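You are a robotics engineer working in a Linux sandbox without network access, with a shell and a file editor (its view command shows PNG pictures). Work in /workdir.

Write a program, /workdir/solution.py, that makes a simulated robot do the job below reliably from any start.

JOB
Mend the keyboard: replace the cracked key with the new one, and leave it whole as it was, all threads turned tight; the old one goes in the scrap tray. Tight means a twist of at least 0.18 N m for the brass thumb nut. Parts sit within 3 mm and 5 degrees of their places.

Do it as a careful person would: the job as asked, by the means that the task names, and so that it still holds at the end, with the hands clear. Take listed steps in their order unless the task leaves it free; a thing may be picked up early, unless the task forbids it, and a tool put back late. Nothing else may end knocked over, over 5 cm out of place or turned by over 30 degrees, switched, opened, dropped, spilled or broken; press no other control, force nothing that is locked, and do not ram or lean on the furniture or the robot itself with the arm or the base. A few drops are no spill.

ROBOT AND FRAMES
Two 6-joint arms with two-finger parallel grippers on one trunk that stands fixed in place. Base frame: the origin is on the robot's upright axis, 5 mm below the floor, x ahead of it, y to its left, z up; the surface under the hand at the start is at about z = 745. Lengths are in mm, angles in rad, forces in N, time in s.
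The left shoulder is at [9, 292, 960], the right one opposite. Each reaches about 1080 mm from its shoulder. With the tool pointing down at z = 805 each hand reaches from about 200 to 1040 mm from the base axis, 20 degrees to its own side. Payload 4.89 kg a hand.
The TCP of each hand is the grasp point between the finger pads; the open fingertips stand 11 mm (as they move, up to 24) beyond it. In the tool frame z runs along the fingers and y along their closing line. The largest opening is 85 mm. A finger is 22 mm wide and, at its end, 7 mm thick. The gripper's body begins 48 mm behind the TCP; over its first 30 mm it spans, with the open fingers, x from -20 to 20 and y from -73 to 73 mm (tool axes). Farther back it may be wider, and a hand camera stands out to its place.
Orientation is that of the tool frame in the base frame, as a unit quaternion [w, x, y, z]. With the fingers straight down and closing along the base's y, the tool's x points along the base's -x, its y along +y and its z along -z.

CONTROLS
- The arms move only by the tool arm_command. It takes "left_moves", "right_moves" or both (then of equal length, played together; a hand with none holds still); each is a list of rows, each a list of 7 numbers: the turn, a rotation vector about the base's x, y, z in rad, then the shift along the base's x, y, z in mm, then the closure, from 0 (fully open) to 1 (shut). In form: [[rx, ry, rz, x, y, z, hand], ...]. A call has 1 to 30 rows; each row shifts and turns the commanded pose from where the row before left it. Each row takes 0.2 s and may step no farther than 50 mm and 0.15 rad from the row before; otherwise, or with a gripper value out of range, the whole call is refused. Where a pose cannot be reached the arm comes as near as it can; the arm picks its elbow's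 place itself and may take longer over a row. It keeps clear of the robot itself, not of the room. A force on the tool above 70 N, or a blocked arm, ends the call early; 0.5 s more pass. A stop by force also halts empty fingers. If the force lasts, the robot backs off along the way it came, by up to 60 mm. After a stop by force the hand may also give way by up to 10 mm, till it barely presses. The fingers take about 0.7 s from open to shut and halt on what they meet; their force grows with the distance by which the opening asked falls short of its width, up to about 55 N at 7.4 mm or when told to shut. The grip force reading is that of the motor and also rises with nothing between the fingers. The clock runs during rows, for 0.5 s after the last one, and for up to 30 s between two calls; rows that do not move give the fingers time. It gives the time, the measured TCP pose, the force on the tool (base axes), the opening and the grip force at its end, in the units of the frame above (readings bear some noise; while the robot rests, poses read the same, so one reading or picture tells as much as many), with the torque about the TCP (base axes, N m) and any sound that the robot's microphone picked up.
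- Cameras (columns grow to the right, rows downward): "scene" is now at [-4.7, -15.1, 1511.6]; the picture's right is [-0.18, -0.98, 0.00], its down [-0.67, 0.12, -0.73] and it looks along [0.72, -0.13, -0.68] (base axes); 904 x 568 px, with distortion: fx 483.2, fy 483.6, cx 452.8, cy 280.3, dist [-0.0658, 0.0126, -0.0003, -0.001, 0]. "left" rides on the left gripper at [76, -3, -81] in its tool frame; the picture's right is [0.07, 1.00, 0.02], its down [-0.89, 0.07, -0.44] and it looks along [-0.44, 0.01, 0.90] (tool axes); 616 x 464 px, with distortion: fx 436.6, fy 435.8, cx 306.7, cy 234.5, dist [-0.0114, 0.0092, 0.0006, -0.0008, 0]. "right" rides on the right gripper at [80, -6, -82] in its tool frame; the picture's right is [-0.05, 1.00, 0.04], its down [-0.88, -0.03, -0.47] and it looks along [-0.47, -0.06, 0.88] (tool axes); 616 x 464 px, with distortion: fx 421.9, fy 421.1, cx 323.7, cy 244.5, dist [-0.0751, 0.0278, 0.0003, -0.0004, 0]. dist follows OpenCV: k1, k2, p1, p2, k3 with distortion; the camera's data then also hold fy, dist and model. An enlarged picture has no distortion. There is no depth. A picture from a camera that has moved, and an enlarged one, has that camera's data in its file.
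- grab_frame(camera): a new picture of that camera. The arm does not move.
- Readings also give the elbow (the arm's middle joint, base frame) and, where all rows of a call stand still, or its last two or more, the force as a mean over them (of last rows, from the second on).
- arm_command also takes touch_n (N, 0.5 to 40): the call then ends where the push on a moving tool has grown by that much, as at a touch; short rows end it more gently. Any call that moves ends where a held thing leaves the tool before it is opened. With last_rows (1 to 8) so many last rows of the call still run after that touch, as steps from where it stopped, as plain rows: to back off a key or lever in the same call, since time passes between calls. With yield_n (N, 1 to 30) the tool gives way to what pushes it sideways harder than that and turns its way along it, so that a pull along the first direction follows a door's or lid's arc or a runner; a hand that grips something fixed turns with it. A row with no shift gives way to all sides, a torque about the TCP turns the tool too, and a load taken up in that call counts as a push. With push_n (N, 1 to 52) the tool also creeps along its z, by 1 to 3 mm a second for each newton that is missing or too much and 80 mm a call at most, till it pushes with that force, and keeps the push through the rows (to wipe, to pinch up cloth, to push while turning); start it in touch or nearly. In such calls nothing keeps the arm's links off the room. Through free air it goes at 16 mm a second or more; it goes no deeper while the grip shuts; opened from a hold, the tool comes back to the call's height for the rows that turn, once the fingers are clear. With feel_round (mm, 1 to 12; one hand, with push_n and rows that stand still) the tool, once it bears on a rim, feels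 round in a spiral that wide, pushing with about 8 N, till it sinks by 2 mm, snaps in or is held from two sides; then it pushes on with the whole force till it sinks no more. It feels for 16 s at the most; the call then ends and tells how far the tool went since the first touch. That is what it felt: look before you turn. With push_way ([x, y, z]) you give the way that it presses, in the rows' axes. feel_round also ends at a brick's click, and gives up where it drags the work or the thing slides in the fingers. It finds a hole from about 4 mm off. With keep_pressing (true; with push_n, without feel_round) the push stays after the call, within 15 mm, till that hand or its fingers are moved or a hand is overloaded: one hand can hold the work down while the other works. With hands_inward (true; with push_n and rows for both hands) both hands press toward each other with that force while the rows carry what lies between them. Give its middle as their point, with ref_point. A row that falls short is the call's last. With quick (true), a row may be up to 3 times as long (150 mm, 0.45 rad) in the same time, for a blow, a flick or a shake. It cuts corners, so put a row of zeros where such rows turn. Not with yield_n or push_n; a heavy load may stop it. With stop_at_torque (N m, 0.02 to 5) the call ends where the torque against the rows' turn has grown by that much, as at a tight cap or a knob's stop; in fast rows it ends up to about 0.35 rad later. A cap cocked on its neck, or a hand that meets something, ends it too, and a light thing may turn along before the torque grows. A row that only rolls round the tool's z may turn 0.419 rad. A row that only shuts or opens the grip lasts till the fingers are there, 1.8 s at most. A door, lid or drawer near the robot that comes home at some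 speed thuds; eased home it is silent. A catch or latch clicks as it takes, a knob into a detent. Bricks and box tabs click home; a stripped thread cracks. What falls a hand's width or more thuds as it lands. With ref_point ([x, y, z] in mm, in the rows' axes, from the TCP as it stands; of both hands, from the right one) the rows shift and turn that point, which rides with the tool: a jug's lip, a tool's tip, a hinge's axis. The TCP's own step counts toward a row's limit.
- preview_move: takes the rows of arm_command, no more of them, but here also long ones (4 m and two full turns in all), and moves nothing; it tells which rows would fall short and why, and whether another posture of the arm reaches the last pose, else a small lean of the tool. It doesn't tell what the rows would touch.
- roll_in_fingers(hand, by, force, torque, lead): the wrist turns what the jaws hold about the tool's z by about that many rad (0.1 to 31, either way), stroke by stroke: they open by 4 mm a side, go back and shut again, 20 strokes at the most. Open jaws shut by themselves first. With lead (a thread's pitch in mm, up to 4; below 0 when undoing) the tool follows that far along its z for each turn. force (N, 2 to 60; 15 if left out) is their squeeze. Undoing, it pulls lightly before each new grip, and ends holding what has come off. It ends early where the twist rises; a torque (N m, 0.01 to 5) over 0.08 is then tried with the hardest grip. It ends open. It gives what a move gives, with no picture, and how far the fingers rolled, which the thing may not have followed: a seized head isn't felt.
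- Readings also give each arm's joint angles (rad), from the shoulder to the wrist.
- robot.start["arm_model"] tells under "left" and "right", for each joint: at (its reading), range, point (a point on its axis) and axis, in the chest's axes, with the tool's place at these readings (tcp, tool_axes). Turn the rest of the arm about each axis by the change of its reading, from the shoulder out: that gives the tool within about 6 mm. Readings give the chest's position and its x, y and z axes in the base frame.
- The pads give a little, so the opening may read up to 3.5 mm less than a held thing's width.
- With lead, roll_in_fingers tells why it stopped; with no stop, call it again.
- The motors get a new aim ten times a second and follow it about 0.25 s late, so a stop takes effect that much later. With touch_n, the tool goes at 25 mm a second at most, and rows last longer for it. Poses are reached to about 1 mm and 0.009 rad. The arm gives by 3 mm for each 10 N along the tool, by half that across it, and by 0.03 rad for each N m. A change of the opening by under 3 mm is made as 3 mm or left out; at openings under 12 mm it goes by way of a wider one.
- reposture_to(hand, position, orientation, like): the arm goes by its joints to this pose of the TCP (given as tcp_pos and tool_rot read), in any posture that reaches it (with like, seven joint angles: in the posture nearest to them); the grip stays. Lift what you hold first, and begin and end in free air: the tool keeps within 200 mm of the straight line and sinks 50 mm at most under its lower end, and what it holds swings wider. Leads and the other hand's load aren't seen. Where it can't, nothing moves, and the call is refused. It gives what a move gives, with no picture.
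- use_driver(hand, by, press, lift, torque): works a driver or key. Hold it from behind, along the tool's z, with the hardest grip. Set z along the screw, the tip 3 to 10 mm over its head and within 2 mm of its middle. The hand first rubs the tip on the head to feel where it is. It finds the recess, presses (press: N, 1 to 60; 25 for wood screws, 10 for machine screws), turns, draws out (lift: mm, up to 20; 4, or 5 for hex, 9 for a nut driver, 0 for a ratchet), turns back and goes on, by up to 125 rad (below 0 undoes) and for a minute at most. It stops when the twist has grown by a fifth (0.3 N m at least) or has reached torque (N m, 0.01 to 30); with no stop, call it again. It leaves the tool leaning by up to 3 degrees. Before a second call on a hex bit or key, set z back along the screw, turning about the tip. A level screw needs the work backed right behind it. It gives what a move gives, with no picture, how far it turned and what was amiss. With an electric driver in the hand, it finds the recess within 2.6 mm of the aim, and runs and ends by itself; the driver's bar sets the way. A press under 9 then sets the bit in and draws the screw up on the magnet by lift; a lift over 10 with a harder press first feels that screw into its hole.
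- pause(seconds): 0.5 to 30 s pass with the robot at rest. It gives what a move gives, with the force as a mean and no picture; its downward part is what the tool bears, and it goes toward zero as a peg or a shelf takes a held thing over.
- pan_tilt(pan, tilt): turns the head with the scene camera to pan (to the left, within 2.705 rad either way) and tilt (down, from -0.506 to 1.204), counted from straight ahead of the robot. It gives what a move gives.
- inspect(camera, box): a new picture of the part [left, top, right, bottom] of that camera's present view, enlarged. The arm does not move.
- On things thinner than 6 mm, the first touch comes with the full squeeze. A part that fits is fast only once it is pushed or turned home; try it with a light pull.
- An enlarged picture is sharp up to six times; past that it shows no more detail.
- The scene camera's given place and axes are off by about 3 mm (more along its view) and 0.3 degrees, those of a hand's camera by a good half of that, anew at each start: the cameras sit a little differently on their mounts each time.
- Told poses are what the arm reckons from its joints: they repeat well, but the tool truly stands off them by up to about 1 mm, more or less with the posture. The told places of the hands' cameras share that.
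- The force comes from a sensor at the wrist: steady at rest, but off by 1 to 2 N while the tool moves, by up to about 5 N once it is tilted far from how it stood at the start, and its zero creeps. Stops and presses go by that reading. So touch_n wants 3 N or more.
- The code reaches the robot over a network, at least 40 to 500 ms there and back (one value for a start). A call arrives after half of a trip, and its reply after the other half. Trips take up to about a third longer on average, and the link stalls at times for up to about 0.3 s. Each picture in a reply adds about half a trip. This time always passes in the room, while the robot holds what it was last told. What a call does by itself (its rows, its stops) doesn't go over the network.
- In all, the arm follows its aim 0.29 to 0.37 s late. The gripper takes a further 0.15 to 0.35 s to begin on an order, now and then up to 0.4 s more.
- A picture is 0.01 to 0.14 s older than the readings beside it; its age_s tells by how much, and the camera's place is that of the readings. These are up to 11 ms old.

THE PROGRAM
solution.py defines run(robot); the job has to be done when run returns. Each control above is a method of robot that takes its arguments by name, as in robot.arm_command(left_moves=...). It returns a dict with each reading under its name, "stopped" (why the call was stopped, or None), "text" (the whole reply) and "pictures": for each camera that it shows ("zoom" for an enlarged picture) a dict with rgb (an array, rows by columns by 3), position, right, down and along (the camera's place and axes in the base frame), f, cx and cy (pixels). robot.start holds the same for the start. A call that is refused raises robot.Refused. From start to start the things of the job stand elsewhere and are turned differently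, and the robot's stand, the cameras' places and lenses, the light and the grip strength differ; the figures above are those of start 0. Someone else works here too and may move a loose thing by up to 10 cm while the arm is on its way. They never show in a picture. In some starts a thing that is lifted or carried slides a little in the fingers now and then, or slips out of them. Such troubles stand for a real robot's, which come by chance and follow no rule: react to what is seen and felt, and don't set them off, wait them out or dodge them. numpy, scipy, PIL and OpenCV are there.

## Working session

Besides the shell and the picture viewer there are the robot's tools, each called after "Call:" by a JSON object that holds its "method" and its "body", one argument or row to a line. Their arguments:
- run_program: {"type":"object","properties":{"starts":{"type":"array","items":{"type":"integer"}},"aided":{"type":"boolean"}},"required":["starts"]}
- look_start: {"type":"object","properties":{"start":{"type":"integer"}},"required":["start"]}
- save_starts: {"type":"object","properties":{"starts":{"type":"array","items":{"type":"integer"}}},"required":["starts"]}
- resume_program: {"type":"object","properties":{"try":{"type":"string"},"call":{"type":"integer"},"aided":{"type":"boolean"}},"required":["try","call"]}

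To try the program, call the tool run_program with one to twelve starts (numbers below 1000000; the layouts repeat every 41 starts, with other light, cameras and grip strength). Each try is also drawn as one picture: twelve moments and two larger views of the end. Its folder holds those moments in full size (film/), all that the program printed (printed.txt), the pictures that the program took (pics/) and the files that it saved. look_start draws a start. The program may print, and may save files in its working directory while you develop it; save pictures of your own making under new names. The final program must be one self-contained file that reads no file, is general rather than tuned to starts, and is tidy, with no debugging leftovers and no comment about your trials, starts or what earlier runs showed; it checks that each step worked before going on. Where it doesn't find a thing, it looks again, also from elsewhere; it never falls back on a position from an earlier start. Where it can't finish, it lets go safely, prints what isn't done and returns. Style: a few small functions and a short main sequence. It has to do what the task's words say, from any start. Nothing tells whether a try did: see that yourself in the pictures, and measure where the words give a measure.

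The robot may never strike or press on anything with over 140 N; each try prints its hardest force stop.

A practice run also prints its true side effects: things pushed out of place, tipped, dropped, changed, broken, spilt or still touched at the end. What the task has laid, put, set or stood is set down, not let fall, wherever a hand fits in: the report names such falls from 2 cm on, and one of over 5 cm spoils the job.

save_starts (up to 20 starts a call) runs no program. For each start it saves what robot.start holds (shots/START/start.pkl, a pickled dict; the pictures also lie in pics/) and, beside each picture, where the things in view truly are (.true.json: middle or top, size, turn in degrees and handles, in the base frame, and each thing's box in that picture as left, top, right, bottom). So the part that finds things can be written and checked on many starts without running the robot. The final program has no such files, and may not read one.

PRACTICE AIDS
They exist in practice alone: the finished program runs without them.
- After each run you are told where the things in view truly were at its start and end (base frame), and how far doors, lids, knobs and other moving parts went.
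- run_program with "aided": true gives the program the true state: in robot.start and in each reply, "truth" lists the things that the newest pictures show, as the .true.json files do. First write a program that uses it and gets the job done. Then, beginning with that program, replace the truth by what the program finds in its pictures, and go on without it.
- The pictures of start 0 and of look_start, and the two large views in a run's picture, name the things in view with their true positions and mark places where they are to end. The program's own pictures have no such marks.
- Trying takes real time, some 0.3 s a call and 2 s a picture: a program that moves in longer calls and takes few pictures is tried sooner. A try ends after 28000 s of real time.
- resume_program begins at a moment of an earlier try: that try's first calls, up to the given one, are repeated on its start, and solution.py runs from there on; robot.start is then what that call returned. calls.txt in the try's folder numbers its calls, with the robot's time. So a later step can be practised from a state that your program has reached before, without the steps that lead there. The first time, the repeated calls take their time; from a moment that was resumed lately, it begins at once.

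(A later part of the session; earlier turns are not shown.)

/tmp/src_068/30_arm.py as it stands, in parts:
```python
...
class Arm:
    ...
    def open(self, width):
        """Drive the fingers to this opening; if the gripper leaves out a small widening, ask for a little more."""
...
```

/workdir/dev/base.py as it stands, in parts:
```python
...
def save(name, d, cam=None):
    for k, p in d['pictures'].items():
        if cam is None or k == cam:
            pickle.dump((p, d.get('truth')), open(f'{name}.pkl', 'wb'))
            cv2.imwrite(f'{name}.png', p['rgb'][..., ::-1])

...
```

Call:
{"method": "run_program", "body": {
  "starts": [1000,1001,1002,1003,1004,1005,1006,1007,1008,1009,1010,1011]
}}

```text
start 1000: the program ran to its end; ended at 1576 s after 339 calls; force stops 0; side effects: none; picture: runs/068_start1000/film.png
truly, at the start (base frame, mm): c piano key middle [858.0, -226.0, 785.0], turned 81.0 degrees; c sharp piano key middle [832.0, -212.0, 785.0], turned 81.0 degrees; new key middle [894.0, 2.0, 755.0], turned -101.0 degrees; d sharp piano key middle [837.0, -183.0, 785.0], turned 81.0 degrees; e piano key middle [865.0, -177.0, 785.0], turned 81.0 degrees; f piano key middle [869.0, -152.0, 785.0], turned 81.0 degrees; f sharp piano key middle [843.0, -139.0, 785.0], turned 81.0 degrees; g piano key middle [872.0, -128.0, 785.0], turned 81.0 degrees; g sharp piano key middle [847.0, -111.0, 785.0], turned 81.0 degrees; a piano key middle [876.0, -103.0, 785.0], turned 81.0 degrees; a sharp piano key middle [852.0, -83.0, 785.0], turned 81.0 degrees; b piano key middle [880.0, -78.0, 785.0], turned 81.0 degrees; key stop rail middle [789.0, -140.0, 801.0], turned 81.0 degrees; name board middle [888.0, -155.0, 818.0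], turned 81.0 degrees; brass thumb nut middle [774.0, -245.0, 814.0], turned 81.0 degrees; brass thumb nut middle [805.0, -36.0, 814.0], turned 81.0 degrees
truly, at the end (base frame, mm): c piano key middle [858.0, -226.0, 785.0], turned 81.0 degrees; c sharp piano key middle [832.0, -212.0, 785.0], turned 81.0 degrees; new key middle [861.0, -202.0, 785.0], turned 81.0 degrees; d sharp piano key middle [837.0, -183.0, 785.0], turned 81.0 degrees; e piano key middle [865.0, -177.0, 785.0], turned 81.0 degrees; f piano key middle [869.0, -152.0, 785.0], turned 81.0 degrees; f sharp piano key middle [843.0, -139.0, 785.0], turned 81.0 degrees; g piano key middle [872.0, -128.0, 785.0], turned 81.0 degrees; g sharp piano key middle [847.0, -111.0, 785.0], turned 81.0 degrees; a piano key middle [876.0, -103.0, 785.0], turned 81.0 degrees; a sharp piano key middle [852.0, -83.0, 785.0], turned 81.0 degrees; b piano key middle [880.0, -78.0, 785.0], turned 81.0 degrees; key stop rail middle [790.0, -140.0, 801.0], turned 81.0 degrees; name board middle [888.0, -155.0, 818.0], turned 82.0 degrees; brass thumb nut middle [774.0, -245.0, 814.0], turned -74.0 degrees; brass thumb nut middle [805.0, -36.0, 814.0], turned 93.0 degrees
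The thumb nut bore a twist of 0.42 N m.
The thumb nut bore a twist of 0.40 N m.
The keyboard is mended.

start 1001: the program ran to its end; ended at 1865 s after 506 calls; force stops 0; side effects: none; picture: runs/068_start1001/film.png
truly, at the start (base frame, mm): c piano key middle [852.0, -351.0, 781.0], turned 98.0 degrees; c sharp piano key middle [826.0, -345.0, 782.0], turned 98.0 degrees; new key middle [828.0, -94.0, 765.0], turned -106.0 degrees; d sharp piano key middle [823.0, -319.0, 782.0], turned 98.0 degrees; e piano key middle [846.0, -307.0, 781.0], turned 98.0 degrees; f piano key middle [843.0, -285.0, 781.0], turned 98.0 degrees; f sharp piano key middle [818.0, -280.0, 782.0], turned 98.0 degrees; g piano key middle [840.0, -263.0, 781.0], turned 98.0 degrees; g sharp piano key middle [814.0, -255.0, 782.0], turned 98.0 degrees; a piano key middle [837.0, -241.0, 781.0], turned 98.0 degrees; a sharp piano key middle [811.0, -230.0, 782.0], turned 98.0 degrees; b piano key middle [834.0, -219.0, 781.0], turned 98.0 degrees; key stop rail middle [772.0, -294.0, 796.0], turned 98.0 degrees; name board middle [860.0, -282.0, 811.0], turned 98.0 degrees; brass thumb nut middle [785.0, -387.0, 808.0], turned 98.0 degrees; brass thumb nut middle [760.0, -201.0, 808.0], turned 98.0 degrees
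truly, at the end (base frame, mm): c piano key middle [852.0, -351.0, 781.0], turned 98.0 degrees; c sharp piano key middle [826.0, -345.0, 782.0], turned 98.0 degrees; new key middle [849.0, -329.0, 781.0], turned 98.0 degrees; d sharp piano key middle [823.0, -319.0, 782.0], turned 98.0 degrees; e piano key middle [846.0, -307.0, 781.0], turned 98.0 degrees; f piano key middle [843.0, -285.0, 781.0], turned 98.0 degrees; f sharp piano key middle [818.0, -280.0, 782.0], turned 98.0 degrees; g piano key middle [840.0, -263.0, 781.0], turned 98.0 degrees; g sharp piano key middle [814.0, -255.0, 782.0], turned 98.0 degrees; a piano key middle [837.0, -241.0, 781.0], turned 98.0 degrees; a sharp piano key middle [811.0, -230.0, 782.0], turned 98.0 degrees; b piano key middle [834.0, -219.0, 781.0], turned 98.0 degrees; key stop rail middle [773.0, -293.0, 796.0], turned 98.0 degrees; name board middle [860.0, -283.0, 811.0], turned 98.0 degrees; brass thumb nut middle [785.0, -387.0, 808.0], turned 35.0 degrees; brass thumb nut middle [760.0, -201.0, 808.0], turned -39.0 degrees
Mishap: the cracked key slipped out of the fingers.
The thumb nut bore a twist of 0.29 N m.
The thumb nut bore a twist of 0.28 N m.
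The thumb nut bore a twist of 0.27 N m.
The thumb nut bore a twist of 0.31 N m.
The keyboard is mended.

start 1002: the program ran to its end; ended at 1462 s after 330 calls; force stops 0; side effects: none; picture: runs/068_start1002/film.png
truly, at the start (base frame, mm): c piano key middle [839.0, -266.0, 782.0], turned 76.0 degrees; c sharp piano key middle [816.0, -250.0, 782.0], turned 76.0 degrees; new key middle [868.0, -22.0, 764.0], turned 67.0 degrees; d sharp piano key middle [823.0, -223.0, 782.0], turned 76.0 degrees; e piano key middle [850.0, -220.0, 782.0], turned 76.0 degrees; f piano key middle [856.0, -197.0, 782.0], turned 76.0 degrees; f sharp piano key middle [833.0, -182.0, 782.0], turned 76.0 degrees; g piano key middle [862.0, -174.0, 782.0], turned 76.0 degrees; g sharp piano key middle [840.0, -156.0, 782.0], turned 76.0 degrees; a piano key middle [868.0, -151.0, 782.0], turned 76.0 degrees; a sharp piano key middle [846.0, -130.0, 782.0], turned 76.0 degrees; b piano key middle [874.0, -128.0, 782.0], turned 76.0 degrees; key stop rail middle [782.0, -178.0, 797.0], turned 76.0 degrees; name board middle [874.0, -202.0, 814.0], turned 76.0 degrees; brass thumb nut middle [757.0, -276.0, 810.0], turned 76.0 degrees; brass thumb nut middle [807.0, -80.0, 810.0], turned 76.0 degrees
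truly, at the end (base frame, mm): c piano key middle [839.0, -266.0, 782.0], turned 76.0 degrees; c sharp piano key middle [816.0, -250.0, 782.0], turned 76.0 degrees; new key middle [845.0, -243.0, 782.0], turned 76.0 degrees; d sharp piano key middle [823.0, -223.0, 782.0], turned 76.0 degrees; e piano key middle [850.0, -220.0, 782.0], turned 76.0 degrees; f piano key middle [856.0, -197.0, 782.0], turned 76.0 degrees; f sharp piano key middle [833.0, -182.0, 782.0], turned 76.0 degrees; g piano key middle [862.0, -174.0, 782.0], turned 76.0 degrees; g sharp piano key middle [840.0, -156.0, 782.0], turned 76.0 degrees; a piano key middle [868.0, -151.0, 782.0], turned 76.0 degrees; a sharp piano key middle [846.0, -130.0, 782.0], turned 76.0 degrees; b piano key middle [874.0, -128.0, 782.0], turned 76.0 degrees; key stop rail middle [782.0, -178.0, 797.0], turned 76.0 degrees; name board middle [874.0, -202.0, 814.0], turned 76.0 degrees; brass thumb nut middle [757.0, -276.0, 810.0], turned -62.0 degrees; brass thumb nut middle [807.0, -80.0, 810.0], turned -8.0 degrees
The thumb nut bore a twist of 0.38 N m.
The thumb nut bore a twist of 0.39 N m.
The keyboard is mended.

start 1003: the program ran to its end; ended at 1395 s after 331 calls; force stops 0; side effects: none; picture: runs/068_start1003/film.png
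truly, at the start (base frame, mm): c piano key middle [874.0, -188.0, 785.0], turned 92.0 degrees; c sharp piano key middle [847.0, -180.0, 786.0], turned 92.0 degrees; new key middle [738.0, 70.0, 767.0], turned 89.0 degrees; d sharp piano key middle [846.0, -151.0, 786.0], turned 92.0 degrees; e piano key middle [872.0, -141.0, 785.0], turned 92.0 degrees; f piano key middle [871.0, -117.0, 785.0], turned 92.0 degrees; f sharp piano key middle [845.0, -110.0, 786.0], turned 92.0 degrees; g piano key middle [870.0, -94.0, 785.0], turned 92.0 degrees; g sharp piano key middle [844.0, -83.0, 786.0], turned 92.0 degrees; a piano key middle [869.0, -70.0, 785.0], turned 92.0 degrees; a sharp piano key middle [843.0, -56.0, 786.0], turned 92.0 degrees; b piano key middle [869.0, -47.0, 785.0], turned 92.0 degrees; key stop rail middle [795.0, -120.0, 800.0], turned 92.0 degrees; name board middle [889.0, -117.0, 817.0], turned 92.0 degrees; brass thumb nut middle [798.0, -221.0, 813.0], turned 92.0 degrees; brass thumb nut middle [791.0, -19.0, 813.0], turned 92.0 degrees
truly, at the end (base frame, mm): c piano key middle [874.0, -188.0, 785.0], turned 92.0 degrees; c sharp piano key middle [847.0, -180.0, 786.0], turned 92.0 degrees; new key middle [872.0, -165.0, 785.0], turned 92.0 degrees; d sharp piano key middle [846.0, -151.0, 786.0], turned 92.0 degrees; e piano key middle [872.0, -141.0, 785.0], turned 92.0 degrees; f piano key middle [871.0, -117.0, 785.0], turned 92.0 degrees; f sharp piano key middle [845.0, -110.0, 786.0], turned 92.0 degrees; g piano key middle [870.0, -94.0, 785.0], turned 92.0 degrees; g sharp piano key middle [844.0, -83.0, 786.0], turned 92.0 degrees; a piano key middle [869.0, -70.0, 785.0], turned 92.0 degrees; a sharp piano key middle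 [843.0, -56.0, 786.0], turned 92.0 degrees; b piano key middle [869.0, -47.0, 785.0], turned 92.0 degrees; key stop rail middle [795.0, -119.0, 800.0], turned 92.0 degrees; name board middle [890.0, -116.0, 817.0], turned 92.0 degrees; brass thumb nut middle [798.0, -221.0, 813.0], turned -79.0 degrees; brass thumb nut middle [791.0, -19.0, 813.0], turned -91.0 degrees
The thumb nut bore a twist of 0.40 N m.
The thumb nut bore a twist of 0.40 N m.
The keyboard is mended.

start 1004: the program ran to its end; ended at 1376 s after 323 calls; force stops 0; side effects: none; picture: runs/068_start1004/film.png
truly, at the start (base frame, mm): c piano key middle [461.0, 264.0, 789.0], turned -78.0 degrees; c sharp piano key middle [490.0, 260.0, 789.0], turned -78.0 degrees; new key middle [504.0, 23.0, 766.0], turned 95.0 degrees; d sharp piano key middle [496.0, 231.0, 789.0], turned -78.0 degrees; e piano key middle [471.0, 216.0, 789.0], turned -78.0 degrees; f piano key middle [477.0, 192.0, 789.0], turned -78.0 degrees; f sharp piano key middle [505.0, 189.0, 789.0], turned -78.0 degrees; g piano key middle [482.0, 167.0, 789.0], turned -78.0 degrees; g sharp piano key middle [511.0, 161.0, 789.0], turned -78.0 degrees; a piano key middle [487.0, 143.0, 789.0], turned -78.0 degrees; a sharp piano key middle [517.0, 133.0, 789.0], turned -78.0 degrees; b piano key middle [492.0, 119.0, 789.0], turned -78.0 degrees; key stop rail middle [554.0, 208.0, 804.0], turned -78.0 degrees; name board middle [458.0, 188.0, 822.0], turned -78.0 degrees; brass thumb nut middle [532.0, 311.0, 818.0], turned -78.0 degrees; brass thumb nut middle [576.0, 106.0, 818.0], turned -78.0 degrees
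truly, at the end (base frame, mm): c piano key middle [461.0, 264.0, 789.0], turned -78.0 degrees; c sharp piano key middle [490.0, 260.0, 789.0], turned -78.0 degrees; new key middle [466.0, 239.0, 789.0], turned -78.0 degrees; d sharp piano key middle [496.0, 231.0, 789.0], turned -78.0 degrees; e piano key middle [471.0, 216.0, 789.0], turned -78.0 degrees; f piano key middle [477.0, 192.0, 789.0], turned -78.0 degrees; f sharp piano key middle [505.0, 189.0, 789.0], turned -78.0 degrees; g piano key middle [482.0, 167.0, 789.0], turned -78.0 degrees; g sharp piano key middle [511.0, 161.0, 789.0], turned -78.0 degrees; a piano key middle [487.0, 143.0, 789.0], turned -78.0 degrees; a sharp piano key middle [517.0, 133.0, 789.0], turned -78.0 degrees; b piano key middle [492.0, 119.0, 789.0], turned -78.0 degrees; key stop rail middle [553.0, 208.0, 804.0], turned -78.0 degrees; name board middle [457.0, 187.0, 822.0], turned -78.0 degrees; brass thumb nut middle [532.0, 311.0, 818.0], turned -64.0 degrees; brass thumb nut middle [576.0, 106.0, 818.0], turned 51.0 degrees
The thumb nut bore a twist of 0.42 N m.
The thumb nut bore a twist of 0.38 N m.
The keyboard is mended.

start 1005: the program ran to its end; ended at 1437 s after 291 calls; force stops 0; side effects: none; picture: runs/068_start1005/film.png
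truly, at the start (base frame, mm): c piano key middle [595.0, 252.0, 792.0], turned -96.0 degrees; c sharp piano key middle [619.0, 240.0, 793.0], turned -96.0 degrees; new key middle [552.0, 0.0, 775.0], turned 106.0 degrees; d sharp piano key middle [616.0, 213.0, 793.0], turned -96.0 degrees; e piano key middle [590.0, 207.0, 792.0], turned -96.0 degrees; f piano key middle [587.0, 184.0, 792.0], turned -96.0 degrees; f sharp piano key middle [611.0, 173.0, 793.0], turned -96.0 degrees; g piano key middle [585.0, 162.0, 792.0], turned -96.0 degrees; g sharp piano key middle [608.0, 147.0, 793.0], turned -96.0 degrees; a piano key middle [582.0, 139.0, 792.0], turned -96.0 degrees; a sharp piano key middle [605.0, 122.0, 793.0], turned -96.0 degrees; b piano key middle [580.0, 116.0, 792.0], turned -96.0 degrees; key stop rail middle [660.0, 176.0, 807.0], turned -96.0 degrees; name board middle [570.0, 186.0, 823.0], turned -96.0 degrees; brass thumb nut middle [671.0, 272.0, 819.0], turned -96.0 degrees; brass thumb nut middle [649.0, 80.0, 819.0], turned -96.0 degrees
truly, at the end (base frame, mm): c piano key middle [595.0, 252.0, 792.0], turned -96.0 degrees; c sharp piano key middle [619.0, 240.0, 793.0], turned -96.0 degrees; new key middle [592.0, 229.0, 792.0], turned -97.0 degrees; d sharp piano key middle [616.0, 213.0, 793.0], turned -97.0 degrees; e piano key middle [590.0, 207.0, 792.0], turned -96.0 degrees; f piano key middle [587.0, 184.0, 792.0], turned -96.0 degrees; f sharp piano key middle [611.0, 173.0, 793.0], turned -96.0 degrees; g piano key middle [585.0, 162.0, 792.0], turned -96.0 degrees; g sharp piano key middle [608.0, 147.0, 793.0], turned -96.0 degrees; a piano key middle [582.0, 139.0, 792.0], turned -96.0 degrees; a sharp piano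 key middle [605.0, 122.0, 793.0], turned -96.0 degrees; b piano key middle [580.0, 116.0, 792.0], turned -96.0 degrees; key stop rail middle [660.0, 176.0, 807.0], turned -96.0 degrees; name board middle [570.0, 186.0, 823.0], turned -96.0 degrees; brass thumb nut middle [671.0, 272.0, 819.0], turned -165.0 degrees; brass thumb nut middle [649.0, 80.0, 819.0], turned 175.0 degrees
Mishap: the fingers missed the stop rail.
The thumb nut bore a twist of 0.38 N m.
The thumb nut bore a twist of 0.39 N m.
The keyboard is mended.

start 1006: the program ran to its end; ended at 1523 s after 310 calls; force stops 0; side effects: none; picture: runs/068_start1006/film.png
truly, at the start (base frame, mm): c piano key middle [744.0, -227.0, 797.0], turned 84.0 degrees; c sharp piano key middle [717.0, -214.0, 797.0], turned 84.0 degrees; new key middle [681.0, 38.0, 777.0], turned 91.0 degrees; d sharp piano key middle [721.0, -184.0, 797.0], turned 84.0 degrees; e piano key middle [749.0, -177.0, 797.0], turned 84.0 degrees; f piano key middle [752.0, -152.0, 797.0], turned 84.0 degrees; f sharp piano key middle [726.0, -140.0, 797.0], turned 84.0 degrees; g piano key middle [755.0, -127.0, 797.0], turned 84.0 degrees; g sharp piano key middle [729.0, -112.0, 797.0], turned 84.0 degrees; a piano key middle [757.0, -102.0, 797.0], turned 84.0 degrees; a sharp piano key middle [732.0, -83.0, 797.0], turned 84.0 degrees; b piano key middle [760.0, -77.0, 797.0], turned 84.0 degrees; key stop rail middle [672.0, -143.0, 813.0], turned 84.0 degrees; name board middle [771.0, -154.0, 830.0], turned 84.0 degrees; brass thumb nut middle [660.0, -249.0, 826.0], turned 84.0 degrees; brass thumb nut middle [683.0, -37.0, 826.0], turned 84.0 degrees
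truly, at the end (base frame, mm): c piano key middle [744.0, -227.0, 797.0], turned 84.0 degrees; c sharp piano key middle [717.0, -214.0, 797.0], turned 84.0 degrees; new key middle [746.0, -202.0, 797.0], turned 84.0 degrees; d sharp piano key middle [721.0, -184.0, 797.0], turned 84.0 degrees; e piano key middle [749.0, -177.0, 797.0], turned 84.0 degrees; f piano key middle [752.0, -152.0, 797.0], turned 84.0 degrees; f sharp piano key middle [726.0, -140.0, 797.0], turned 84.0 degrees; g piano key middle [755.0, -127.0, 797.0], turned 84.0 degrees; g sharp piano key middle [729.0, -112.0, 797.0], turned 84.0 degrees; a piano key middle [757.0, -102.0, 797.0], turned 84.0 degrees; a sharp piano key middle [732.0, -83.0, 797.0], turned 84.0 degrees; b piano key middle [760.0, -77.0, 797.0], turned 84.0 degrees; key stop rail middle [672.0, -143.0, 813.0], turned 84.0 degrees; name board middle [772.0, -153.0, 830.0], turned 84.0 degrees; brass thumb nut middle [660.0, -249.0, 826.0], turned 82.0 degrees; brass thumb nut middle [683.0, -37.0, 826.0], turned 86.0 degrees
The thumb nut bore a twist of 0.39 N m.
The thumb nut bore a twist of 0.40 N m.
The keyboard is mended.

start 1007: the program ran to its end; ended at 1273 s after 300 calls; force stops 0; side effects: none; picture: runs/068_start1007/film.png
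truly, at the start (base frame, mm): c piano key middle [723.0, 111.0, 775.0], turned -80.0 degrees; c sharp piano key middle [749.0, 107.0, 776.0], turned -80.0 degrees; new key middle [738.0, -128.0, 758.0], turned 94.0 degrees; d sharp piano key middle [754.0, 80.0, 776.0], turned -80.0 degrees; e piano key middle [731.0, 67.0, 775.0], turned -80.0 degrees; f piano key middle [735.0, 45.0, 775.0], turned -80.0 degrees; f sharp piano key middle [761.0, 42.0, 776.0], turned -80.0 degrees; g piano key middle [739.0, 23.0, 775.0], turned -80.0 degrees; g sharp piano key middle [765.0, 17.0, 776.0], turned -80.0 degrees; a piano key middle [743.0, 1.0, 775.0], turned -80.0 degrees; a sharp piano key middle [770.0, -8.0, 776.0], turned -80.0 degrees; b piano key middle [747.0, -20.0, 775.0], turned -80.0 degrees; key stop rail middle [806.0, 58.0, 789.0], turned -80.0 degrees; name board middle [718.0, 42.0, 805.0], turned -80.0 degrees; brass thumb nut middle [789.0, 151.0, 802.0], turned -80.0 degrees; brass thumb nut middle [823.0, -35.0, 802.0], turned -80.0 degrees
truly, at the end (base frame, mm): c piano key middle [723.0, 111.0, 775.0], turned -80.0 degrees; c sharp piano key middle [749.0, 107.0, 776.0], turned -80.0 degrees; new key middle [727.0, 89.0, 775.0], turned -79.0 degrees; d sharp piano key middle [754.0, 80.0, 776.0], turned -80.0 degrees; e piano key middle [731.0, 67.0, 775.0], turned -80.0 degrees; f piano key middle [735.0, 45.0, 775.0], turned -80.0 degrees; f sharp piano key middle [761.0, 42.0, 776.0], turned -80.0 degrees; g piano key middle [739.0, 23.0, 775.0], turned -80.0 degrees; g sharp piano key middle [765.0, 17.0, 776.0], turned -80.0 degrees; a piano key middle [743.0, 1.0, 775.0], turned -80.0 degrees; a sharp piano key middle [770.0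, -8.0, 776.0], turned -80.0 degrees; b piano key middle [747.0, -20.0, 775.0], turned -80.0 degrees; key stop rail middle [805.0, 58.0, 789.0], turned -80.0 degrees; name board middle [718.0, 44.0, 805.0], turned -80.0 degrees; brass thumb nut middle [789.0, 151.0, 802.0], turned -73.0 degrees; brass thumb nut middle [823.0, -35.0, 802.0], turned 94.0 degrees
The thumb nut bore a twist of 0.38 N m.
The thumb nut bore a twist of 0.38 N m.
The keyboard is mended.

start 1008: the program ran to its end; ended at 1460 s after 321 calls; force stops 0; side effects: none; picture: runs/068_start1008/film.png
truly, at the start (base frame, mm): c piano key middle [591.0, 240.0, 781.0], turned -100.0 degrees; c sharp piano key middle [616.0, 226.0, 782.0], turned -100.0 degrees; new key middle [567.0, 14.0, 752.0], turned 76.0 degrees; d sharp piano key middle [611.0, 197.0, 782.0], turned -100.0 degrees; e piano key middle [583.0, 192.0, 781.0], turned -100.0 degrees; f piano key middle [579.0, 168.0, 781.0], turned -100.0 degrees; f sharp piano key middle [604.0, 155.0, 782.0], turned -100.0 degrees; g piano key middle [575.0, 144.0, 781.0], turned -100.0 degrees; g sharp piano key middle [600.0, 128.0, 782.0], turned -100.0 degrees; a piano key middle [571.0, 121.0, 781.0], turned -100.0 degrees; a sharp piano key middle [595.0, 101.0, 782.0], turned -100.0 degrees; b piano key middle [567.0, 97.0, 781.0], turned -100.0 degrees; key stop rail middle [656.0, 155.0, 796.0], turned -100.0 degrees; name board middle [561.0, 171.0, 813.0], turned -100.0 degrees; brass thumb nut middle [673.0, 257.0, 810.0], turned -100.0 degrees; brass thumb nut middle [639.0, 54.0, 810.0], turned -100.0 degrees
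truly, at the end (base frame, mm): c piano key middle [591.0, 240.0, 781.0], turned -100.0 degrees; c sharp piano key middle [616.0, 226.0, 782.0], turned -100.0 degrees; new key middle [587.0, 216.0, 781.0], turned -99.0 degrees; d sharp piano key middle [611.0, 197.0, 782.0], turned -100.0 degrees; e piano key middle [583.0, 192.0, 781.0], turned -99.0 degrees; f piano key middle [579.0, 168.0, 781.0], turned -100.0 degrees; f sharp piano key middle [604.0, 155.0, 782.0], turned -100.0 degrees; g piano key middle [575.0, 144.0, 781.0], turned -100.0 degrees; g sharp piano key middle [600.0, 128.0, 782.0], turned -100.0 degrees; a piano key middle [571.0, 121.0, 781.0], turned -100.0 degrees; a sharp piano key middle [595.0, 101.0, 782.0], turned -100.0 degrees; b piano key middle [567.0, 97.0, 781.0], turned -100.0 degrees; key stop rail middle [656.0, 155.0, 796.0], turned -100.0 degrees; name board middle [561.0, 171.0, 813.0], turned -99.0 degrees; brass thumb nut middle [673.0, 257.0, 810.0], turned 169.0 degrees; brass thumb nut middle [639.0, 54.0, 810.0], turned -36.0 degrees
The thumb nut bore a twist of 0.43 N m.
The thumb nut bore a twist of 0.41 N m.
The keyboard is mended.

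start 1009: the program ran to its end; ended at 1415 s after 397 calls; force stops 0; side effects: none; picture: runs/068_start1009/film.png
truly, at the start (base frame, mm): c piano key middle [780.0, -269.0, 783.0], turned 81.0 degrees; c sharp piano key middle [758.0, -256.0, 784.0], turned 81.0 degrees; new key middle [817.0, -32.0, 762.0], turned -90.0 degrees; d sharp piano key middle [762.0, -230.0, 784.0], turned 81.0 degrees; e piano key middle [787.0, -225.0, 783.0], turned 81.0 degrees; f piano key middle [791.0, -203.0, 783.0], turned 81.0 degrees; f sharp piano key middle [768.0, -191.0, 784.0], turned 81.0 degrees; g piano key middle [794.0, -181.0, 783.0], turned 81.0 degrees; g sharp piano key middle [772.0, -166.0, 784.0], turned 81.0 degrees; a piano key middle [797.0, -159.0, 783.0], turned 81.0 degrees; a sharp piano key middle [776.0, -141.0, 784.0], turned 81.0 degrees; b piano key middle [801.0, -137.0, 783.0], turned 81.0 degrees; key stop rail middle [720.0, -191.0, 797.0], turned 81.0 degrees; name board middle [808.0, -205.0, 813.0], turned 81.0 degrees; brass thumb nut middle [705.0, -285.0, 810.0], turned 81.0 degrees; brass thumb nut middle [734.0, -98.0, 810.0], turned 81.0 degrees
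truly, at the end (base frame, mm): c piano key middle [780.0, -269.0, 783.0], turned 81.0 degrees; c sharp piano key middle [758.0, -256.0, 784.0], turned 81.0 degrees; new key middle [784.0, -247.0, 783.0], turned 81.0 degrees; d sharp piano key middle [762.0, -230.0, 784.0], turned 81.0 degrees; e piano key middle [787.0, -225.0, 783.0], turned 81.0 degrees; f piano key middle [791.0, -203.0, 783.0], turned 81.0 degrees; f sharp piano key middle [768.0, -191.0, 784.0], turned 81.0 degrees; g piano key middle [794.0, -181.0, 783.0], turned 81.0 degrees; g sharp piano key middle [772.0, -166.0, 784.0], turned 81.0 degrees; a piano key middle [797.0, -159.0, 783.0], turned 81.0 degrees; a sharp piano key middle [776.0, -141.0, 784.0], turned 81.0 degrees; b piano key middle [801.0, -137.0, 783.0], turned 81.0 degrees; key stop rail middle [720.0, -191.0, 797.0], turned 81.0 degrees; name board middle [808.0, -205.0, 813.0], turned 81.0 degrees; brass thumb nut middle [705.0, -285.0, 810.0], turned -74.0 degrees; brass thumb nut middle [734.0, -98.0, 810.0], turned -97.0 degrees
The thumb nut bore a twist of 0.32 N m.
The thumb nut bore a twist of 0.29 N m.
The thumb nut bore a twist of 0.30 N m.
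The keyboard is mended.

start 1010: the program ran to its end; ended at 1773 s after 326 calls; force stops 0; side effects: none; picture: runs/068_start1010/film.png
truly, at the start (base frame, mm): c piano key middle [811.0, -203.0, 791.0], turned 77.0 degrees; c sharp piano key middle [787.0, -188.0, 791.0], turned 77.0 degrees; new key middle [835.0, 44.0, 765.0], turned -113.0 degrees; d sharp piano key middle [794.0, -159.0, 791.0], turned 77.0 degrees; e piano key middle [822.0, -155.0, 791.0], turned 77.0 degrees; f piano key middle [828.0, -131.0, 791.0], turned 77.0 degrees; f sharp piano key middle [803.0, -116.0, 791.0], turned 77.0 degrees; g piano key middle [833.0, -107.0, 791.0], turned 77.0 degrees; g sharp piano key middle [810.0, -89.0, 791.0], turned 77.0 degrees; a piano key middle [839.0, -83.0, 791.0], turned 77.0 degrees; a sharp piano key middle [816.0, -61.0, 791.0], turned 77.0 degrees; b piano key middle [844.0, -59.0, 791.0], turned 77.0 degrees; key stop rail middle [750.0, -113.0, 806.0], turned 77.0 degrees; name board middle [846.0, -135.0, 824.0], turned 77.0 degrees; brass thumb nut middle [727.0, -216.0, 820.0], turned 77.0 degrees; brass thumb nut middle [774.0, -11.0, 820.0], turned 77.0 degrees
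truly, at the end (base frame, mm): c piano key middle [811.0, -203.0, 791.0], turned 77.0 degrees; c sharp piano key middle [787.0, -188.0, 791.0], turned 77.0 degrees; new key middle [817.0, -179.0, 791.0], turned 77.0 degrees; d sharp piano key middle [794.0, -159.0, 791.0], turned 77.0 degrees; e piano key middle [822.0, -155.0, 791.0], turned 77.0 degrees; f piano key middle [828.0, -131.0, 791.0], turned 77.0 degrees; f sharp piano key middle [803.0, -116.0, 791.0], turned 77.0 degrees; g piano key middle [833.0, -107.0, 791.0], turned 77.0 degrees; g sharp piano key middle [810.0, -89.0, 791.0], turned 77.0 degrees; a piano key middle [839.0, -83.0, 791.0], turned 77.0 degrees; a sharp piano key middle [816.0, -61.0, 791.0], turned 77.0 degrees; b piano key middle [844.0, -59.0, 791.0], turned 77.0 degrees; key stop rail middle [751.0, -113.0, 806.0], turned 77.0 degrees; name board middle [847.0, -136.0, 824.0], turned 77.0 degrees; brass thumb nut middle [727.0, -216.0, 820.0], turned 167.0 degrees; brass thumb nut middle [774.0, -11.0, 820.0], turned 131.0 degrees
Mishap: the stop rail slipped out of the fingers.
The thumb nut bore a twist of 0.41 N m.
The thumb nut bore a twist of 0.38 N m.
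The keyboard is mended.

start 1011: the program ran to its end; ended at 1892 s after 700 calls; force stops 0; side effects: none; picture: runs/068_start1011/film.png
truly, at the start (base frame, mm): c piano key middle [834.0, 152.0, 776.0], turned -90.0 degrees; c sharp piano key middle [859.0, 143.0, 776.0], turned -90.0 degrees; new key middle [807.0, -93.0, 757.0], turned -102.0 degrees; d sharp piano key middle [859.0, 115.0, 776.0], turned -90.0 degrees; e piano key middle [834.0, 106.0, 776.0], turned -90.0 degrees; f piano key middle [833.0, 84.0, 776.0], turned -90.0 degrees; f sharp piano key middle [858.0, 75.0, 776.0], turned -90.0 degrees; g piano key middle [833.0, 61.0, 776.0], turned -90.0 degrees; g sharp piano key middle [858.0, 49.0, 776.0], turned -90.0 degrees; a piano key middle [833.0, 38.0, 776.0], turned -90.0 degrees; a sharp piano key middle [858.0, 23.0, 776.0], turned -90.0 degrees; b piano key middle [833.0, 15.0, 776.0], turned -90.0 degrees; key stop rail middle [907.0, 83.0, 790.0], turned -90.0 degrees; name board middle [816.0, 84.0, 806.0], turned -90.0 degrees; brass thumb nut middle [908.0, 180.0, 803.0], turned -90.0 degrees; brass thumb nut middle [906.0, -14.0, 803.0], turned -90.0 degrees
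truly, at the end (base frame, mm): c piano key middle [834.0, 152.0, 776.0], turned -90.0 degrees; c sharp piano key middle [859.0, 143.0, 776.0], turned -90.0 degrees; new key middle [833.0, 129.0, 776.0], turned -90.0 degrees; d sharp piano key middle [859.0, 115.0, 776.0], turned -90.0 degrees; e piano key middle [834.0, 106.0, 776.0], turned -90.0 degrees; f piano key middle [833.0, 84.0, 776.0], turned -90.0 degrees; f sharp piano key middle [858.0, 75.0, 776.0], turned -90.0 degrees; g piano key middle [833.0, 61.0, 776.0], turned -90.0 degrees; g sharp piano key middle [858.0, 49.0, 776.0], turned -90.0 degrees; a piano key middle [833.0, 38.0, 776.0], turned -90.0 degrees; a sharp piano key middle [858.0, 23.0, 776.0], turned -90.0 degrees; b piano key middle [833.0, 15.0, 776.0], turned -90.0 degrees; key stop rail middle [906.0, 83.0, 790.0], turned -90.0 degrees; name board middle [815.0, 84.0, 806.0], turned -90.0 degrees; brass thumb nut middle [908.0, 180.0, 803.0], turned -94.0 degrees; brass thumb nut middle [906.0, -14.0, 803.0], turned 122.0 degrees
The thumb nut bore a twist of 0.38 N m.
The thumb nut bore a twist of 0.40 N m.
The keyboard is mended.
```

```bash
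cd /workdir && python3 - <<'E'
from PIL import Image, ImageDraw
import glob
runs=sorted(glob.glob('runs/068_start*'))
W=Image.new('RGB',(4*450,3*300))
for i,r in enumerate(runs):
    im=Image.open(sorted(glob.glob(r+'/film/*.png'))[-1]).convert('RGB'); w,h=im.size
    im=im.crop((int(.2*w),int(.3*h),int(.85*w),h)).resize((450,300),Image.LANCZOS); ImageDraw.Draw(im).text((4,4),r[-4:],fill='yellow')
    W.paste(im,((i%4)*450,(i//4)*300))
W.save('/tmp/ends068.png')
E
```

```text
(no output)
```

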